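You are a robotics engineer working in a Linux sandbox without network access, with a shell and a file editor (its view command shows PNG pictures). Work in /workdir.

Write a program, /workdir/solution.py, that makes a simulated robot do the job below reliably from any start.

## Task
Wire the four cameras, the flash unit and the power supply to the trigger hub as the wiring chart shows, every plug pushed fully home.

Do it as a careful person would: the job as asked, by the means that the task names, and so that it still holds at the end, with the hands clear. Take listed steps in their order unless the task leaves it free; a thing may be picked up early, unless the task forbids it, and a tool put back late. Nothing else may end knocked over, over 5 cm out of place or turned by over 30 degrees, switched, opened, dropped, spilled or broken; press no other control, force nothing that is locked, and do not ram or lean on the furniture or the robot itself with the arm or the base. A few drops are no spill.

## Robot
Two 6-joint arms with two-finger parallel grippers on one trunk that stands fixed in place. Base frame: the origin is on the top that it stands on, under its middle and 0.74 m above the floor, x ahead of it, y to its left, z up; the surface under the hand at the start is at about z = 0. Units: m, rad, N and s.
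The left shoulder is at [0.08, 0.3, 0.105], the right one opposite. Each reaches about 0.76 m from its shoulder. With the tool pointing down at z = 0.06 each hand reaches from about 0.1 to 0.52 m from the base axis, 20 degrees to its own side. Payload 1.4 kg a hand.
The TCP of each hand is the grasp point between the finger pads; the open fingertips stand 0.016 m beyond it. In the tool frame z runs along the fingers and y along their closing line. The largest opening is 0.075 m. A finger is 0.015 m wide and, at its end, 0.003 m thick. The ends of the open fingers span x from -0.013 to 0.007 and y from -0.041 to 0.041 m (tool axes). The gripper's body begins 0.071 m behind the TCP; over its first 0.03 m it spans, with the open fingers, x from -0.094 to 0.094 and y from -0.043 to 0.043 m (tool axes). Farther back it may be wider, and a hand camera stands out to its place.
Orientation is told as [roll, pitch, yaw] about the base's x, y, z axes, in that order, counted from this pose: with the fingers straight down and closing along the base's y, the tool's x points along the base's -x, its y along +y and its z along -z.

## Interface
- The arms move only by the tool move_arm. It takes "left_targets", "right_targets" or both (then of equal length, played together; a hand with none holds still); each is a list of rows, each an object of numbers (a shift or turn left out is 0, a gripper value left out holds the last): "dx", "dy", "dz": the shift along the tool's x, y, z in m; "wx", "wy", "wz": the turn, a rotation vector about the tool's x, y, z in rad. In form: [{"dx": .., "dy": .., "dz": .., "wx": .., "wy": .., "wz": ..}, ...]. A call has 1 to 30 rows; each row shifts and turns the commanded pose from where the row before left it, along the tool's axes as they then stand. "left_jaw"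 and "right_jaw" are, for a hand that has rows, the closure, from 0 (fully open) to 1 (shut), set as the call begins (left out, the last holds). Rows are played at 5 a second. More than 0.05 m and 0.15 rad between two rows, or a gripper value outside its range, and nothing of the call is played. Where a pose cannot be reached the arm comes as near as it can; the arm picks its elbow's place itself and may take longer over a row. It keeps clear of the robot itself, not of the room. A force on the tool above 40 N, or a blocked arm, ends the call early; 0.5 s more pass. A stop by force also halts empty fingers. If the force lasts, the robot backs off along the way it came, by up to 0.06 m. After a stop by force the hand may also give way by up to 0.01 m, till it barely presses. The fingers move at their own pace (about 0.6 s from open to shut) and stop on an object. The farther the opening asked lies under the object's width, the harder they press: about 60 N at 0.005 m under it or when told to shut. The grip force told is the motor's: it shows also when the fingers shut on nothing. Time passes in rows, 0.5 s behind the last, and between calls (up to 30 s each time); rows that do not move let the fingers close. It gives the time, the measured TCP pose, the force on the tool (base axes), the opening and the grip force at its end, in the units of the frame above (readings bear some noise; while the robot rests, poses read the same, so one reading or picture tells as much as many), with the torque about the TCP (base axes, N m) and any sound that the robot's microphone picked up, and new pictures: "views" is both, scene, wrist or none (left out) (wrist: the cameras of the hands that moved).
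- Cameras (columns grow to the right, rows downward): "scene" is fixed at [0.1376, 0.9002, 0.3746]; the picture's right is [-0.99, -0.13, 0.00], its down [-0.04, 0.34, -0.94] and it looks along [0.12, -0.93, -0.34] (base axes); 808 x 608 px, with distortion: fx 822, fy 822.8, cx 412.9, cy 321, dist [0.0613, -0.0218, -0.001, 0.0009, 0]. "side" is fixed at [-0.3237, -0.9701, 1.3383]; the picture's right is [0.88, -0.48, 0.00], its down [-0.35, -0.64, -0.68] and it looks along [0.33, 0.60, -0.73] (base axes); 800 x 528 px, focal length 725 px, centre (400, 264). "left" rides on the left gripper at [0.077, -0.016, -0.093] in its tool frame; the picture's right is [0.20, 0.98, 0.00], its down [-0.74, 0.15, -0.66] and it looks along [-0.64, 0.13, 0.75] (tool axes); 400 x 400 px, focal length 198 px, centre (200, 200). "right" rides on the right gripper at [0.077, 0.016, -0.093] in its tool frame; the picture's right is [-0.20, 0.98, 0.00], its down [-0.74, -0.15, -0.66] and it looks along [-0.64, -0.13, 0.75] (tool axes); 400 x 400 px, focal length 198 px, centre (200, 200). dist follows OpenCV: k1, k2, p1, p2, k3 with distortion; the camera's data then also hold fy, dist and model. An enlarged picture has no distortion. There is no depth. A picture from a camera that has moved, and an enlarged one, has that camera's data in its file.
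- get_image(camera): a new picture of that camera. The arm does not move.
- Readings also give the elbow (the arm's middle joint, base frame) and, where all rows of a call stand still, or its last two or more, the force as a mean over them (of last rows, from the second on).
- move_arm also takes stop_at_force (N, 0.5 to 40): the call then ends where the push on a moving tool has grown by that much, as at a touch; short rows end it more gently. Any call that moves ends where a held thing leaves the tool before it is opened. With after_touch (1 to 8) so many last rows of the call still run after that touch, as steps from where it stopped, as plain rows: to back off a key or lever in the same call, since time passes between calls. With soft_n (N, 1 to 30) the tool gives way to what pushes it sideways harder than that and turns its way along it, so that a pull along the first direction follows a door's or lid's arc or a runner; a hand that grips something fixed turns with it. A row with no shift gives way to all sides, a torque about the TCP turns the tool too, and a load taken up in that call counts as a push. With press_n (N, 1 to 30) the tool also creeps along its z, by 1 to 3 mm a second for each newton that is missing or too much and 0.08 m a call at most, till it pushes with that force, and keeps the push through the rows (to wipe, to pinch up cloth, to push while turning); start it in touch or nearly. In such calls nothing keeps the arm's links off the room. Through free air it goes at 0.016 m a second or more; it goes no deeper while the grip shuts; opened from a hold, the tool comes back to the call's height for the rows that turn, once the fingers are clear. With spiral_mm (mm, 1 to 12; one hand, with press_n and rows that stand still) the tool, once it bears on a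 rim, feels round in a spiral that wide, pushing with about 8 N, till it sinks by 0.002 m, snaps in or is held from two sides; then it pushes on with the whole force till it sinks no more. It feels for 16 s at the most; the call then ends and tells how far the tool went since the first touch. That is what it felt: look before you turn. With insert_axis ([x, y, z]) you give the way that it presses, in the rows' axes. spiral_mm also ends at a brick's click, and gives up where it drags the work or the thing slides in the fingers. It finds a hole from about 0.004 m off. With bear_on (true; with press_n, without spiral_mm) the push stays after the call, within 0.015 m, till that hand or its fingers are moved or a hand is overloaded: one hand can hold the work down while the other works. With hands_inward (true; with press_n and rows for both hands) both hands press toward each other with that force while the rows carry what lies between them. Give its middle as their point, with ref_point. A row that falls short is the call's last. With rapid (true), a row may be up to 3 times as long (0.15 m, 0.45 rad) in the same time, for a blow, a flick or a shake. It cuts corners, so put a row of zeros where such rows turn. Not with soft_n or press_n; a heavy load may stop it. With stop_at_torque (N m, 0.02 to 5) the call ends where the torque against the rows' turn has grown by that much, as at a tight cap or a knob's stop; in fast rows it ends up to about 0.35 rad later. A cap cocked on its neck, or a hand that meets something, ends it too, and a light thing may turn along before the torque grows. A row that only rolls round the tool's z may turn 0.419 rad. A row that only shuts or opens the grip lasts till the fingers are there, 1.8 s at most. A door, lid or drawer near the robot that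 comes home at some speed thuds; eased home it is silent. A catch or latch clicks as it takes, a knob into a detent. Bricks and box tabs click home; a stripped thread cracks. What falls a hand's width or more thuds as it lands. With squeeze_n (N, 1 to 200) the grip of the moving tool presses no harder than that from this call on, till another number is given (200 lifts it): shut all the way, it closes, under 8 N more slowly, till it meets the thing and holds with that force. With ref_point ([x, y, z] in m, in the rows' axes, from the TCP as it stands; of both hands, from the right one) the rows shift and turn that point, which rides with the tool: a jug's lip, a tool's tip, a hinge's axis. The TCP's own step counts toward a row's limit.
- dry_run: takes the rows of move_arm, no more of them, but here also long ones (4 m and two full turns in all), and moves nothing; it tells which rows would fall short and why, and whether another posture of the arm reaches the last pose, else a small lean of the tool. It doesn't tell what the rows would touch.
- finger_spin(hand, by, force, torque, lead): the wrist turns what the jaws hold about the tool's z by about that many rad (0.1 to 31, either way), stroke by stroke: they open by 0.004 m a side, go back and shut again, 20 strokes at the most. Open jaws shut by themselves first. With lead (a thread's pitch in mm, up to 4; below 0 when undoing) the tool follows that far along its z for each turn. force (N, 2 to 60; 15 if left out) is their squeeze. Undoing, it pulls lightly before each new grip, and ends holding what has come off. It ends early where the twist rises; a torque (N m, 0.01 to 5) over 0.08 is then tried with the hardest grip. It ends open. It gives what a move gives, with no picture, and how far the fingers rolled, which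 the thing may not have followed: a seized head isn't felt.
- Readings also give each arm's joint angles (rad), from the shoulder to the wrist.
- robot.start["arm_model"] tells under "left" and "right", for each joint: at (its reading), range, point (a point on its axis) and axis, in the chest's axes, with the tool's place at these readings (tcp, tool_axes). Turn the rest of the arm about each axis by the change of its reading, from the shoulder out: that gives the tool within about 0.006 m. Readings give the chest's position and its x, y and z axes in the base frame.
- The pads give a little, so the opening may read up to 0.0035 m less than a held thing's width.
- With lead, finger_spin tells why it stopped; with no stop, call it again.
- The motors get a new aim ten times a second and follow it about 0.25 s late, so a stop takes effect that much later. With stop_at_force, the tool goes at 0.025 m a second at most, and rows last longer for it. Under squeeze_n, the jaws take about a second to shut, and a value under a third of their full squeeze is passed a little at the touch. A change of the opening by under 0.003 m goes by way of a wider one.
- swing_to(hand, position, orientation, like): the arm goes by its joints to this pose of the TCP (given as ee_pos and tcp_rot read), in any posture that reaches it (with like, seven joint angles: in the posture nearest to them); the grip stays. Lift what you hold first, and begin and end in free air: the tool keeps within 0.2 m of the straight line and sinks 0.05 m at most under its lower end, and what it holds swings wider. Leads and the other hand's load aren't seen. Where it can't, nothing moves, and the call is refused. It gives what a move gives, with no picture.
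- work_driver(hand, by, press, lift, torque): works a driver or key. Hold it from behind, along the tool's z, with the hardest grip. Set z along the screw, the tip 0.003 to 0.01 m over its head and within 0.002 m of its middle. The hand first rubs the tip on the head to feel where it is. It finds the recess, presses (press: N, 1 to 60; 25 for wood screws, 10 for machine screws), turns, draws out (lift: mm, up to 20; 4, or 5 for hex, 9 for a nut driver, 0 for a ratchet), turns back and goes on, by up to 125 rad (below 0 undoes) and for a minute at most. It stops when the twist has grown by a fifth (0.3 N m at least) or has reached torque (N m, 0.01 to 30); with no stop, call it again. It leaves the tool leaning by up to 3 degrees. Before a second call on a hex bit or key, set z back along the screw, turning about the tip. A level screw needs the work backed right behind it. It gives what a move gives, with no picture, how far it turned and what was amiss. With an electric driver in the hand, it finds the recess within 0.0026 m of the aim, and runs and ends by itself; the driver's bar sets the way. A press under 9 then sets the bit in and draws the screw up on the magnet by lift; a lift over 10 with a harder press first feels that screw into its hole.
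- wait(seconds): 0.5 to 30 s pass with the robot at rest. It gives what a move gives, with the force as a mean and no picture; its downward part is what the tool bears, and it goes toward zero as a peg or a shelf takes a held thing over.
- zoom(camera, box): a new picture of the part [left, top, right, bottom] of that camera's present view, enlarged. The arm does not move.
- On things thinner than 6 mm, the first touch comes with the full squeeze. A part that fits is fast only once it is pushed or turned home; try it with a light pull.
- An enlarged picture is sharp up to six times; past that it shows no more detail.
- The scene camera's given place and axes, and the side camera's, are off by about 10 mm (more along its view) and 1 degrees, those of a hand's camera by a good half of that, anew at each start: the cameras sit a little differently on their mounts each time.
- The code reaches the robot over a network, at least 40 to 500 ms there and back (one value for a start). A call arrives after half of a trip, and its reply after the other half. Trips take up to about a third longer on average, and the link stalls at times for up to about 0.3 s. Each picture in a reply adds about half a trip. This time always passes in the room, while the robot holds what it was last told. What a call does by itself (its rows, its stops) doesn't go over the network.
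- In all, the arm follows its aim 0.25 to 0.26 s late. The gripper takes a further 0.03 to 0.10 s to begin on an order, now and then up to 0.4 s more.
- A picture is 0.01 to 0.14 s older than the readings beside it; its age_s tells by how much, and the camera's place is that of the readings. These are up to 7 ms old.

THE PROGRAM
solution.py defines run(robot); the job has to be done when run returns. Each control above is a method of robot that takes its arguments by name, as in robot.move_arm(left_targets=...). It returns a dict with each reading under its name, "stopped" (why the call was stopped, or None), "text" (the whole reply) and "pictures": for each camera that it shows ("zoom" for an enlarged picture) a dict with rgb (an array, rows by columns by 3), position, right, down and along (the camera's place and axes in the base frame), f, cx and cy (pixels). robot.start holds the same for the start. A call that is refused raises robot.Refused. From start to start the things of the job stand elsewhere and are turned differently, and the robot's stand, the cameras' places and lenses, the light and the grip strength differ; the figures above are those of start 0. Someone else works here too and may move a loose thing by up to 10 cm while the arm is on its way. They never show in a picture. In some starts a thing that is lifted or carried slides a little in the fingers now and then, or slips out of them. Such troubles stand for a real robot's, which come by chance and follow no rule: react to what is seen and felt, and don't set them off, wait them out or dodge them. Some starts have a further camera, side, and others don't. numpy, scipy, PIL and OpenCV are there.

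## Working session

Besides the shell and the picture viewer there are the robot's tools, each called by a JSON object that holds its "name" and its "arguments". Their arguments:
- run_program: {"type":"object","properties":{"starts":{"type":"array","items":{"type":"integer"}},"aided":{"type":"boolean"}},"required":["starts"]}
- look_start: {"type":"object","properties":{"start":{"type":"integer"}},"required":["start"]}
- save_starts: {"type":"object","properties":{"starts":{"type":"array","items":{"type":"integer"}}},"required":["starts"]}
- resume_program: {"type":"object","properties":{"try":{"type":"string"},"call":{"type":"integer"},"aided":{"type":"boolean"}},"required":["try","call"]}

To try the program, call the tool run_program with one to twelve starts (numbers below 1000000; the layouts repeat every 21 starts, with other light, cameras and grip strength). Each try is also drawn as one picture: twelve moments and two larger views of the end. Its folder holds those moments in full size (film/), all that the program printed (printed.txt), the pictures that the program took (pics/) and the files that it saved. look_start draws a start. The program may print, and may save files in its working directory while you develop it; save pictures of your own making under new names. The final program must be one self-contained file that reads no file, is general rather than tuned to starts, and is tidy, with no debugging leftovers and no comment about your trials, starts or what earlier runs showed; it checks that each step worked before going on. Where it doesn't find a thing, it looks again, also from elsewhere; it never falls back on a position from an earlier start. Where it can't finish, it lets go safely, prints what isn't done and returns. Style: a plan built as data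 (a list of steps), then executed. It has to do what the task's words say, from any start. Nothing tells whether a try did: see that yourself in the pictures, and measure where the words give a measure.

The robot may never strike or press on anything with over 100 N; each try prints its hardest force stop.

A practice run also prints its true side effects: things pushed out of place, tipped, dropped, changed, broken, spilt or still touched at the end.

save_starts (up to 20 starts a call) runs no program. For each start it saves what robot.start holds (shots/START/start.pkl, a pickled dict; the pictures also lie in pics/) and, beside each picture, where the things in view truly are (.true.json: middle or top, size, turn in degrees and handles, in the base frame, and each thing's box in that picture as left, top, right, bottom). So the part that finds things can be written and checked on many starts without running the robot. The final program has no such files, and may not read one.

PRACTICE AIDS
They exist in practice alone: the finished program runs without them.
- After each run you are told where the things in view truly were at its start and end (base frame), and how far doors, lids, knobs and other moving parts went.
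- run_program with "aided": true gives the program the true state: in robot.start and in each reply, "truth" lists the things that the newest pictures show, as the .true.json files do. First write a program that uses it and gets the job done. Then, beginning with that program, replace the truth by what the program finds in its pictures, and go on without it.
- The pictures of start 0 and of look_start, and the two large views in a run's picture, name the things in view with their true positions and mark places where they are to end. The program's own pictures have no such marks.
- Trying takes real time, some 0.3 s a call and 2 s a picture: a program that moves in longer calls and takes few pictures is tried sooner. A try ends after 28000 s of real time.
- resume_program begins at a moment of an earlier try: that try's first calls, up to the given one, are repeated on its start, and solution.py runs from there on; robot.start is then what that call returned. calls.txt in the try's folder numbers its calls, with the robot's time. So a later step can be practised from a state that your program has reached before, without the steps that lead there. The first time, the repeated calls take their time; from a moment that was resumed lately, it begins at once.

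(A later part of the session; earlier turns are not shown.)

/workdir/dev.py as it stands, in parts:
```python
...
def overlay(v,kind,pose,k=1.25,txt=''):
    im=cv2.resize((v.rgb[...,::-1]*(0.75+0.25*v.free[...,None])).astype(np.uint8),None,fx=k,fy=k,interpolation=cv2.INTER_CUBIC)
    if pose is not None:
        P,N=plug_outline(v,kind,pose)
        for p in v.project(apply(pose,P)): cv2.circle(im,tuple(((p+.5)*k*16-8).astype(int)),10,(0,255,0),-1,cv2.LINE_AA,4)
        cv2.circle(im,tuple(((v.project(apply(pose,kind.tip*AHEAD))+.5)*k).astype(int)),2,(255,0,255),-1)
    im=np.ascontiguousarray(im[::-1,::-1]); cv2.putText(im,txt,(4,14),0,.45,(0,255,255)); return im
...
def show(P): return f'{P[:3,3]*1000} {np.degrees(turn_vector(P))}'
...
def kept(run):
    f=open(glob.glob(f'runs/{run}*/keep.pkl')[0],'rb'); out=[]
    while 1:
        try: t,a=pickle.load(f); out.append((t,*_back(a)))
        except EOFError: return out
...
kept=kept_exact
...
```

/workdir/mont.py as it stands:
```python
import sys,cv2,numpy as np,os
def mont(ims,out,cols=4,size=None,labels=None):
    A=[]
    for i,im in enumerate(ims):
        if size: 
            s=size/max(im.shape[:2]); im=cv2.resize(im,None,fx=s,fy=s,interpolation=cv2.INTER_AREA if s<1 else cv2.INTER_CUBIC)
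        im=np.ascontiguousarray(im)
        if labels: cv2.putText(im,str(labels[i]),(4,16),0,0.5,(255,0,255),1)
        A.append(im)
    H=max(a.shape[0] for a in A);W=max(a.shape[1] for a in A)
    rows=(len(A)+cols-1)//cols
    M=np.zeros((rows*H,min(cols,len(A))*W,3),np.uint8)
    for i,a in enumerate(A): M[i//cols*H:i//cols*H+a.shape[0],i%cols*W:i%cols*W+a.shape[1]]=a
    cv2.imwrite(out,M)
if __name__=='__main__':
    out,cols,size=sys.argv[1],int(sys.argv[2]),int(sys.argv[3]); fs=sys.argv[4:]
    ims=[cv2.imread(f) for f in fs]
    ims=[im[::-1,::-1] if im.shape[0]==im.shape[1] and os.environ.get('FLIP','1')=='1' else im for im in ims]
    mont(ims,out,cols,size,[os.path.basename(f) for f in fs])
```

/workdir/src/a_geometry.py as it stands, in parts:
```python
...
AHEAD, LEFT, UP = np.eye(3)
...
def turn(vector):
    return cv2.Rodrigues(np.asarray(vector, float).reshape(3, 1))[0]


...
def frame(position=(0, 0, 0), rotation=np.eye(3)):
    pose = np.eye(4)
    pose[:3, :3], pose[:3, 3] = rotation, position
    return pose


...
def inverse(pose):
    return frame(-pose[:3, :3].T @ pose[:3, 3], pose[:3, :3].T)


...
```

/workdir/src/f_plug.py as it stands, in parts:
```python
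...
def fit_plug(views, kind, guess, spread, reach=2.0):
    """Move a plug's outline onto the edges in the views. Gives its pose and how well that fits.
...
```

View /workdir/v/a.png

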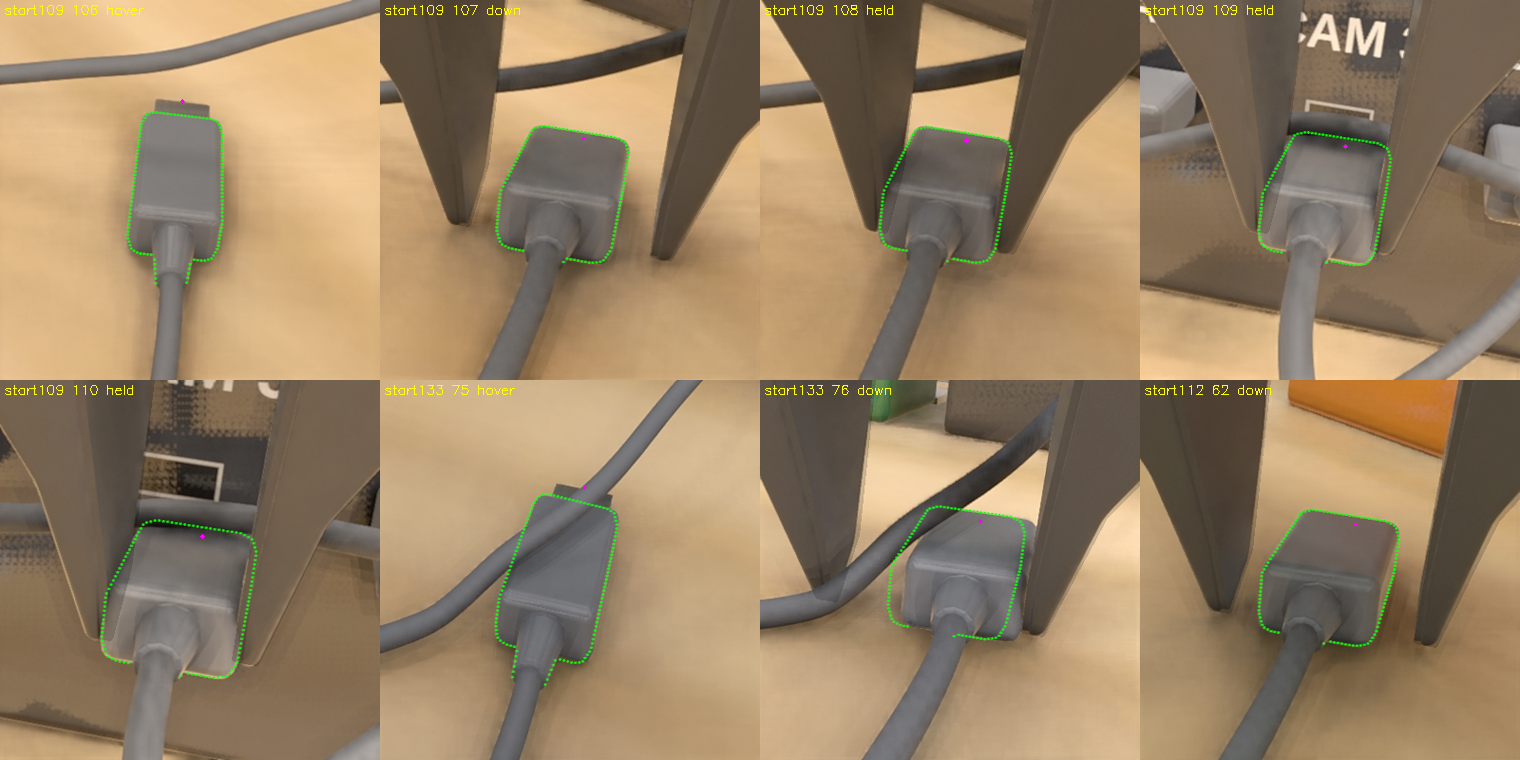

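```bash
cd /workdir && grep -c "PRESSED" runs/03[3-6]*/dbg.txt | grep -v ":0"; grep -h -B3 -A1 "PRESSED" runs/03[3-6]*/dbg.txt | grep -v "  F " | cut -c1-130; grep -l "Job.__new__" *.py; cat > u72.py <<'E'
from dev import *
out=[]
for run,ref,i in (('036_start133',60,106),('036_start109',33,129),('036_start133',81,81)):
    K=kept(run); seat=K[ref][3]; v,kind=K[i][1],K[i][2]; t=time.time()
    F=[fit_plug([v],kind,seat@frame(rotation=turn((0,tilt,yaw)))@frame(-o*AHEAD),(0.002,0.001,0.001,0.05,0.1,0.08))+((o,tilt,yaw),) for o in (0.001,0.005) for tilt in (0,-0.25) for yaw in (-0.3,-0.15,0,0.15,0.3)]
    F.sort(key=lambda f:-f[1]); print(run,time.time()-t)
    for f in F[:6]: print('  ',round(f[1],2),show(inverse(seat)@f[0]),f[2])
    out.append(overlay(v,kind,F[0][0]))
mont(out,'v/a.png',3)
E
rm -f v/a.png; python u72.py
```

```text
runs/033_start66/dbg.txt:1
runs/033_start67/dbg.txt:1
runs/033_start68/dbg.txt:2
runs/033_start70/dbg.txt:1
runs/033_start73/dbg.txt:1
runs/033_start74/dbg.txt:2
runs/034_start111/dbg.txt:3
runs/034_start75/dbg.txt:1
runs/034_start76/dbg.txt:2
runs/034_start78/dbg.txt:2
runs/034_start79/dbg.txt:3
runs/034_start80/dbg.txt:1
runs/034_start85/dbg.txt:4
runs/034_start90/dbg.txt:2
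runs/035_start84/dbg.txt:2
runs/035_start86/dbg.txt:2
runs/035_start87/dbg.txt:2
runs/035_start88/dbg.txt:1
runs/035_start89/dbg.txt:1
runs/035_start91/dbg.txt:2
runs/035_start92/dbg.txt:2
runs/035_start93/dbg.txt:3
runs/036_start108/dbg.txt:1
runs/036_start110/dbg.txt:2
runs/036_start112/dbg.txt:2
runs/036_start114/dbg.txt:1
runs/036_start115/dbg.txt:1
runs/036_start117/dbg.txt:1
runs/036_start132/dbg.txt:4
runs/036_start136/dbg.txt:3
   seat [ -2.1 -59.1  50.2] [-0.4 -0.4 -0. ] [0.1 0.3 0.1] 0.94 0.94
   PRESSED again [-1.   0.6 -1.6] False
   seat [ -2.1 -59.1  50.2] [ 0.6  0.6 -0.2] [0.2 0.5 0.5] 0 0.95
--
   seat [  -1.1 -164.1   49.7] [-0.5  0.3  0.1] [-0.5  0.5 -6. ] 0.93 0.9
   PRESSED again [ 3.   0.4 -0.3] False
   seat [  -1.1 -164.1   49.7] [ 0.1 -0.1  0.7] [-0.   0.1 -0.5] 0 0.93
--
   seat [ 0.5 61.9 49.5] [-1.3 -0.1  0. ] [-0.  -1.5 -2.6] 0.92 0.92
   PRESSED again [ 1.1 -0.1 -0.4] False
   seat [ 0.5 61.9 49.5] [-1.  -0.6  0.2] [ 0.1 -1.1 -0.1] 0 0.92
--
      lag 4.6 False [ 2.2  2.4 -0.2]
   PRESSED again [-0.2 -1.6 -4.2] False
   seat [ -0.3 -20.6  51.9] [-0.2  0.3 -0.5] [-0.1  0.3  0.9] 0 0.9
--
   seat [ 0.3 61.3 49.4] [-2.1  0.2  0.1] [-0.3 -0.8 -7.2] 0.9 0.89
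   PRESSED again [ 0.3  0.7 -1. ] False
   seat [ 0.3 61.3 49.4] [-0.8  0.  -0. ] [ 0.1 -0.9 -0.9] 0 0.91
--
   seat [ -2.3 -59.8  52.2] [-0.5  0.7 -0.1] [-0.4 -0.3  0.1] 0.94 0.94
   PRESSED again [-0.3 -0.3 -0.5] False
   seat [ -2.3 -59.8  52.2] [ 0.1  1.2 -0.6] [-0.3 -0.6  0.3] 0 0.93
--
   seat [ -0.6 -99.6  50.3] [-0.8  0.3 -0. ] [-0.1  0.6  0.4] 0.99 0.99
   PRESSED again [ 0.7 -0.5 -0.1] False
   seat [ -0.6 -99.6  50.3] [ 0.3 -0.6 -0.2] [-0.1  0.8  0.3] 0 0.99
   seat [  -0.8 -164.9   51.5] [-1.1  0.9  0. ] [-0.1 -1.8  0.7] 0.93 0.92
   PRESSED again [-1.2 -0.1 -0.5] False
   seat [  -0.8 -164.9   51.5] [-0.6  0.4  0. ] [-0.  -0.6  0.3] 0 0.93
--
   seat [ -1.4 228.3  51.2] [ 0.  -0.2  0. ] [-0.1  0.1 -0.1] 0.91 0.91
   PRESSED again [ 0.9 -0.2  0.4] False
   seat [ -1.4 228.3  51.2] [-0.2  0.6  0.1] [-0.   0.3  0.1] 0 0.91
--
   seat [ -1.8 -19.   50.4] [ 0.3 -0.   0. ] [-0.1  0.2  0.6] 0.92 0.93
   PRESSED again [ 1.9 -0.3 -0. ] False
   seat [ -1.8 -19.   50.4] [ 0.1 -0.1  0.5] [0.2 0.6 0.6] 0 0.93
   seat [ -1.8 -58.5  51.1] [ 0.1 -1.3 -0. ] [-0.3 -0.2 -0.4] 0.94 0.94
   PRESSED again [ 0.3 -0.   1.7] False
   seat [ -1.8 -58.5  51.1] [-0.1 -0.4 -0.1] [-0.1  0.  -0.2] 0 0.94
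--
   seat [ 0.5 21.8 50.5] [-1.1 -1.1 -0. ] [-0.1  0.6 -0.1] 0.91 0.91
   PRESSED again [-0.1  0.1 -1.1] False
   seat [ 0.5 21.8 50.5] [-0.7 -0.6 -0.1] [-0.2  0.9 -0.1] 0 0.91
--
   seat [  0.3 -58.6  49.9] [-1.2 -0.2 -0. ] [ 0.   0.1 -0.1] 0.92 0.92
   PRESSED again [-1.1  0.7 -0.3] False
   seat [  0.3 -58.6  49.9] [-0.5 -0.6  0.1] [-0.  -0.1 -0.1] 0 0.93
--
   seat [  -1.4 -299.2   50.2] [-0.2 -0.3 -0. ] [-0.2  0.6 -0.1] 0.71 0.72
   PRESSED again [1.5 0.5 1.1] False
   seat [  -1.4 -299.2   50.2] [ 0.7  0.1 -0.1] [-0.2  0.8  0.2] 0 0.72
--
   seat [ -1.7 -19.2  51.9] [-0.4  0.5 -0.1] [-0.5 -0.4  0.2] 0.95 0.95
   PRESSED again [ 1.5 -1.  -0.6] False
   seat [ -1.7 -19.2  51.9] [ 0.8 -0.6 -0.2] [-0.3 -0.3  0.7] 0 0.95
   seat [  0.9 -60.2  51.2] [-1.4  1.3 -0. ] [-0.1 -0.2  0.3] 0.93 0.94
   PRESSED again [ 0.3 -0.3  1.7] False
   seat [  0.9 -60.2  51.2] [-0.3  0.3  0.1] [0.2 0.6 0.3] 0 0.93
--
   seat [ -1.9 -60.3  51.2] [-0.4  0.3 -0. ] [-0.2  0.1 -0.2] 0.9 0.91
   PRESSED again [ 0.3 -0.5  2.2] False
   seat [ -1.9 -60.3  51.2] [-0.1  0.4 -0.2] [-0.1  0.5 -0.2] 0 0.91
   seat [ -1.8 -99.8  50.4] [-0.1 -0.3 -0. ] [-0.1  0.6  0.2] 0.99 0.99
   PRESSED again [ 1.9 -0.2  1.6] False
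   seat [ -1.8 -99.8  50.4] [0.5 0.1 0. ] [-0.1  0.7  0.1] 0 0.99
   seat [  -1.2 -165.    51.4] [-0.3  0.1  0. ] [-0.1  0.1  0.1] 0.92 0.92
   PRESSED again [ 0.8 -0.5 -0.1] False
   seat [  -1.2 -165.    51.4] [-0.  -0.1  0.3] [-0.1  0.5  0.6] 0 0.92
--
   seat [ -1.1 -99.7  50.5] [-0.5  0.3 -0. ] [-0.1  0.7  0.5] 0.99 0.99
   PRESSED again [ 1.1 -1.4 -2.4] False
   seat [ -1.1 -99.7  50.5] [0.8 0.4 0.1] [-0.3  0.5  0. ] 0 0.99
--
   seat [ -2.4 228.8  51.9] [-0.6 -0.  -0.1] [-0.5 -0.6  3.5] 0.93 0.93
   PRESSED again [-0.2 -0.6 -1. ] False
   seat [ -2.4 228.8  51.9] [ 0.4  0.4 -0.6] [-0.2 -0.4  2.1] 0 0.93
--
   seat [ -2.2 -20.   51. ] [-0.5  0.4 -0. ] [-0.2  0.3  0. ] 0.93 0.94
   PRESSED again [1.1 0.1 0.2] False
   seat [ -2.2 -20.   51. ] [-0.5  0.5 -0.1] [0.1 0.3 0.1] 0 0.93
   PRESSED again [0.4 1.1 0.6] False
   seat [ -2.  -59.6  51.2] [0.2 0.  0. ] [ 0.  -0.   0.2] 0.94 0.94
   PRESSED again [ 1.6 -0.7  1. ] False
   seat [ -2.  -59.6  51.2] [ 0.7 -0.9  0.4] [0.1 0.6 0. ] 0 0.94
--
   seat [ -1.3 228.7  51.1] [-0.7 -0.2 -0. ] [-0.   0.1 -0. ] 0.89 0.89
   PRESSED again [-0.7 -0.2 -0.6] False
   seat [ -1.3 228.7  51.1] [-0.5  0.3 -0.2] [ 0.1  0.1 -0. ] 0 0.89
--
   seat [ -1.1 -59.6  51.7] [-0.9  0.9 -0. ] [-0.3 -0.5 -1.8] 0.92 0.93
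   PRESSED again [-1.5  0.9 -1.9] False
   seat [ -1.1 -59.6  51.7] [-0.3  0.2  0.3] [ 0.1 -0.  -0.8] 0 0.93
--
   seat [ -1.8 -19.3  51.3] [-0.6  0.1 -0. ] [-0.1  0.1  0.1] 0.91 0.91
   PRESSED again [-0.5 -0.7  1.3] False
   seat [ -1.8 -19.3  51.3] [ 0.4 -1.1  0. ] [-0.3  0.5 -0.1] 0 0.9
--
   seat [  -1.2 -164.7   51.5] [-0.3  0.6  0. ] [0.1 0.1 0.2] 0.92 0.92
   PRESSED again [ 0.6 -0.5  1.4] False
   seat [  -1.2 -164.7   51.5] [-0.4  0.2  0.1] [0.1 0.5 0.3] 0 0.92
--
   seat [ -1.3 -19.4  50.2] [-0.4  0.1 -0. ] [0.1 0.4 0.1] 0.91 0.92
   PRESSED again [ 0.8  0.3 -0.3] False
   seat [ -1.3 -19.4  50.2] [ 0.1 -1.1  0.4] [-0.1  0.5 -0.2] 0 0.92
   seat [-1.3 20.  50.1] [-0.3  0.3 -0. ] [0.2 0.5 0.1] 0.9 0.92
   PRESSED again [1.  0.2 0.8] False
   seat [-1.3 20.  50.1] [-0.3  0.  -0.1] [-0.4  1.6 -0.3] 0 0.91
--
   seat [  -1.  -164.6   51.8] [-0.5  0.  -0. ] [-0.1 -0.3  0.2] 0.91 0.91
   PRESSED again [-0.2 -0.   0. ] False
   seat [  -1.  -164.6   51.8] [-0.  -0.1  0.2] [-0.  -0.1  0.1] 0 0.91
--
   seat [  -1.7 -299.2   50.7] [ 0.1 -0.3 -0. ] [-0.2  0.1 -0. ] 0.68 0.69
   PRESSED again [ 0.9 -0.2  0.5] False
   seat [  -1.7 -299.2   50.7] [ 0.9 -0.8 -0.2] [-0.3  0.7 -0.1] 0 0.69
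--
   seat [   0.2 -164.8   49.3] [-0.6  0.1  0. ] [-0.3  0.5 -3.2] 0.93 0.92
   PRESSED again [ 0.2  0.5 -1.8] False
   seat [   0.2 -164.8   49.3] [0.3 0.3 0.4] [-0.   0.6 -0.4] 0 0.93
--
   seat [ -2.1 -19.5  51.8] [-0.3 -0.3 -0. ] [-0.3 -1.   3.2] 0.93 0.93
   PRESSED again [ 0.9 -0.5 -0.8] False
   seat [ -2.1 -19.5  51.8] [ 0.7  0.7 -0.6] [-0.6 -0.4 -0.1] 0 0.94
--
   seat [  1.  167.8  52. ] [-2.8 -1.3 -1.5] [ 0.1 -2.6  0.1] 0.0 0.82
   PRESSED again [-1.1  0.7  1.3] False
   seat [  1.  167.8  52. ] [-2.4 -1.8 -1.4] [-0.2 -1.  -2.5] 0 0.83
--
   seat [-0.5 60.3 50.2] [-1.7  1.9  0.1] [-0.2 -0.6 -7.5] 0.91 0.9
   PRESSED again [ 0.3  0.4 -0.5] False
   seat [-0.5 60.3 50.2] [-0.6  0.6 -0.1] [ 0.2 -1.  -0.2] 0 0.91
--
   seat [-1.  60.7 51.1] [-0.6 -0.8 -0. ] [ 0.1  0.4 -0.2] 0.93 0.93
   PRESSED again [ 0.7  1.1 -0.9] False
   seat [-1.  60.7 51.1] [-0.1  0.3  0.2] [0.1 0.5 0.1] 0 0.93
--
   seat [  -1.3 -164.1   52. ] [-0.4  0.2 -0. ] [ 0.1  0.3 -0.2] 0.91 0.91
   PRESSED again [ 0.9 -1.3  0.8] False
   seat [  -1.3 -164.1   52. ] [ 0.4 -0.8  0.3] [-0.1  0.5 -0.3] 0 0.91
--
   seat [ -4.3 227.5  50. ] [2.1 0.7 0.8] [ 0.7 -0.4  2.9] 0.0 0.93
   PRESSED again [0.8 0.3 0.7] False
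   seat [ -4.3 227.5  50. ] [1.8 0.6 0.5] [ 0.8 -0.7  2.2] 0 0.93
   PRESSED again [0.3 0.4 0.7] False
      [99 table t=1448]
--
   seat [ -4.3 227.5  50. ] [1.8 0.3 0.8] [ 0.6 -0.3  2.4] 0 0.94
   PRESSED again [0.1 0.4 0.5] False
   seat [ -4.3 227.5  50. ] [1.9 0.2 0.8] [ 0.7 -0.2  1.8] 0 0.93
--
   seat [  -1.2 -227.3   52. ] [-0.1  0.  -0. ] [ 0.   0.4 -0.4] 0.87 0.87
   PRESSED again [-0.2 -0.7  0.5] False
   seat [  -1.2 -227.3   52. ] [ 0.2  0.6 -0. ] [-0.3 -0.1 -0.1] 0 0.87
--
   seat [ -1.  -59.   51.5] [-0.4  0.1 -0. ] [-0.4 -0.   0.2] 0.94 0.94
   PRESSED again [-0.7 -0.7 -0.7] False
   seat [ -1.  -59.   51.5] [-0.  -0.1  0. ] [-0.2  0.2  0.2] 0 0.94
--
   seat [  -1.8 -165.1   51.2] [-0.2  1.   0. ] [-0.2 -0.5 -0.5] 0.94 0.94
   PRESSED again [ 0.2 -0.4 -0.6] False
   seat [  -1.8 -165.1   51.2] [0.4 1.3 0.5] [-0.2  0.1  0.5] 0 0.94
--
   seat [ -1.7 165.2  52.7] [ 0.2 -0.3 -1.2] [-0.1  3.1 -0.7] 0.0 0.88
   PRESSED again [ 0.4 -0.1 -0. ] False
   seat [ -1.7 165.2  52.7] [ 0.4  0.2 -1.3] [ 0.1  2.8 -0.6] 0 0.89
   PRESSED again [0.1 0.8 1.1] False
      [80 table t=1039]
--
   seat [  -1.6 -228.1   51.4] [-0.2  0.8  0. ] [ 0.   0.5 -0.1] 0.87 0.87
   PRESSED again [ 1.5 -0.6  1.5] False
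   seat [  -1.6 -228.1   51.4] [-0.1  0.3 -0. ] [-0.   0.7  0. ] 0 0.87
--
   seat [ -1.6 301.2  49.3] [0.1 0.7 0. ] [-0.2 -0.2  0. ] 0.89 0.89
   PRESSED again [ 1.4 -1.8 -0.1] False
   seat [ -1.6 301.2  49.3] [ 0.5 -0.4  0.6] [-0.   0.3 -0.1] 0 0.89
--
   seat [ -1.1 -20.   51.1] [-2.9  0.9 -0.2] [-0.6 -0.2  0.3] 0.89 0.91
   PRESSED again [-1.7 -0.6 -1.3] False
   seat [ -1.1 -20.   51.1] [-0.9  0.8 -0.2] [ 0.1 -0.2  0.1] 0 0.9
--
   seat [-1.  20.3 50.5] [-1.   0.1  0. ] [-0.3 -3.   5.9] 0.89 0.88
   PRESSED again [ 0.8  0.1 -0.3] False
   seat [-1.  20.3 50.5] [-0.5  0.5  0.3] [ 0.1 -1.3  0.7] 0 0.9
--
   seat [ -0.9 164.9  51.2] [-0.8 -0.   0. ] [ 0.1 -0.4  7.4] 0.75 0.76
   PRESSED again [2.  0.9 0.8] False
   seat [ -0.9 164.9  51.2] [-0.4  0.3 -0. ] [0.1 0.2 0.1] 0 0.76
--
   seat [ -1.6 -58.9  51.5] [ 0.3 -0.2  0. ] [ 0.1  0.9 -0.7] 0.92 0.91
   PRESSED again [0.7 0.2 0.9] False
   seat [ -1.6 -58.9  51.5] [ 0.2 -0.3  0.4] [ 0.1  1.1 -0. ] 0 0.91
   seat [ -0.9 -99.2  50.7] [-0.4  0.5 -0. ] [0.2 0.5 0.4] 0.98 0.98
   PRESSED again [ 0.4 -0.5 -0.5] False
   seat [ -0.9 -99.2  50.7] [ 0.5 -0.3  0.4] [0.2 1.  0.2] 0 0.98
--
   seat [-1.3 20.3 51.7] [-0.5  0.9 -0. ] [0.  0.1 0.1] 0.92 0.92
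   PRESSED again [-0.3 -0.2 -0.6] False
   seat [-1.3 20.3 51.7] [-0.1  0.4 -0.4] [-0.   0.2  0.1] 0 0.92
--
   seat [  -1.5 -164.8   51.7] [-0.1  0.7  0. ] [-0.1  0.1 -0.1] 0.92 0.92
   PRESSED again [-0.8 -0.3 -0.5] False
   seat [  -1.5 -164.8   51.7] [-0.4  1.3  0.1] [0.  0.2 0.1] 0 0.92
   seat [  -1.8 -227.2   51.4] [0.1 0.4 0. ] [-0.   0.2  0.2] 0.86 0.86
   PRESSED again [-0.5 -0.1  0.4] False
   seat [  -1.8 -227.2   51.4] [ 0.1 -0.3  0.3] [-0.2  0.2 -0. ] 0 0.86
036_start133 2.0141220092773438
   0.91 [-4.93  1.64  0.84] [ -0.38   0.77 -13.45] (0.005, 0, -0.15)
   0.91 [-5.03  1.66  0.89] [ -0.29   1.11 -13.28] (0.005, 0, 0)
   0.91 [-4.71  1.63  0.69] [ -0.67   0.25 -13.68] (0.005, 0, -0.3)
   0.91 [-3.97  1.65  0.26] [  0.59  -1.54 -14.13] (0.005, -0.25, -0.15)
   0.91 [-4.16  1.63  0.31] [ -1.15  -0.68 -14.03] (0.001, 0, -0.3)
   0.91 [-4.35  1.65  0.41] [ -0.86  -0.15 -13.78] (0.001, 0, -0.15)
036_start109 1.943474292755127
   0.9 [-3.16  1.03  1.21] [-0.85  2.24 -8.23] (0.005, 0, 0)
   0.9 [-3.06  1.    1.17] [-0.9   1.94 -8.4 ] (0.005, 0, -0.15)
   0.89 [-2.3   1.04  0.67] [-1.27  1.   -8.54] (0.001, 0, 0)
   0.89 [-2.21  1.    0.65] [-1.48  0.61 -8.76] (0.001, 0, -0.15)
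   0.89 [-2.04  0.96  0.58] [-1.68  0.1  -9.02] (0.001, 0, -0.3)
   0.89 [-2.06  1.02  0.61] [-1.12 -0.15 -8.8 ] (0.005, -0.25, 0)
036_start133 1.9435794353485107
   0.87 [-0.71 -0.06  0.54] [-0.02  0.23  0.17] (0.005, -0.25, 0.15)
   0.87 [-1.44 -0.16  0.91] [0.45 1.44 0.3 ] (0.005, 0, 0)
   0.87 [ 0.09 -0.05  0.13] [-0.39 -0.93 -0.3 ] (0.001, -0.25, -0.15)
   0.87 [-0.   -0.02  0.16] [-0.35 -0.74 -0.14] (0.001, -0.25, 0)
   0.87 [-1.52 -0.14  0.96] [0.49 1.58 0.42] (0.005, 0, 0.15)
   0.87 [-0.53 -0.06  0.36] [0.02 0.47 0.09] (0.001, 0, 0)
```

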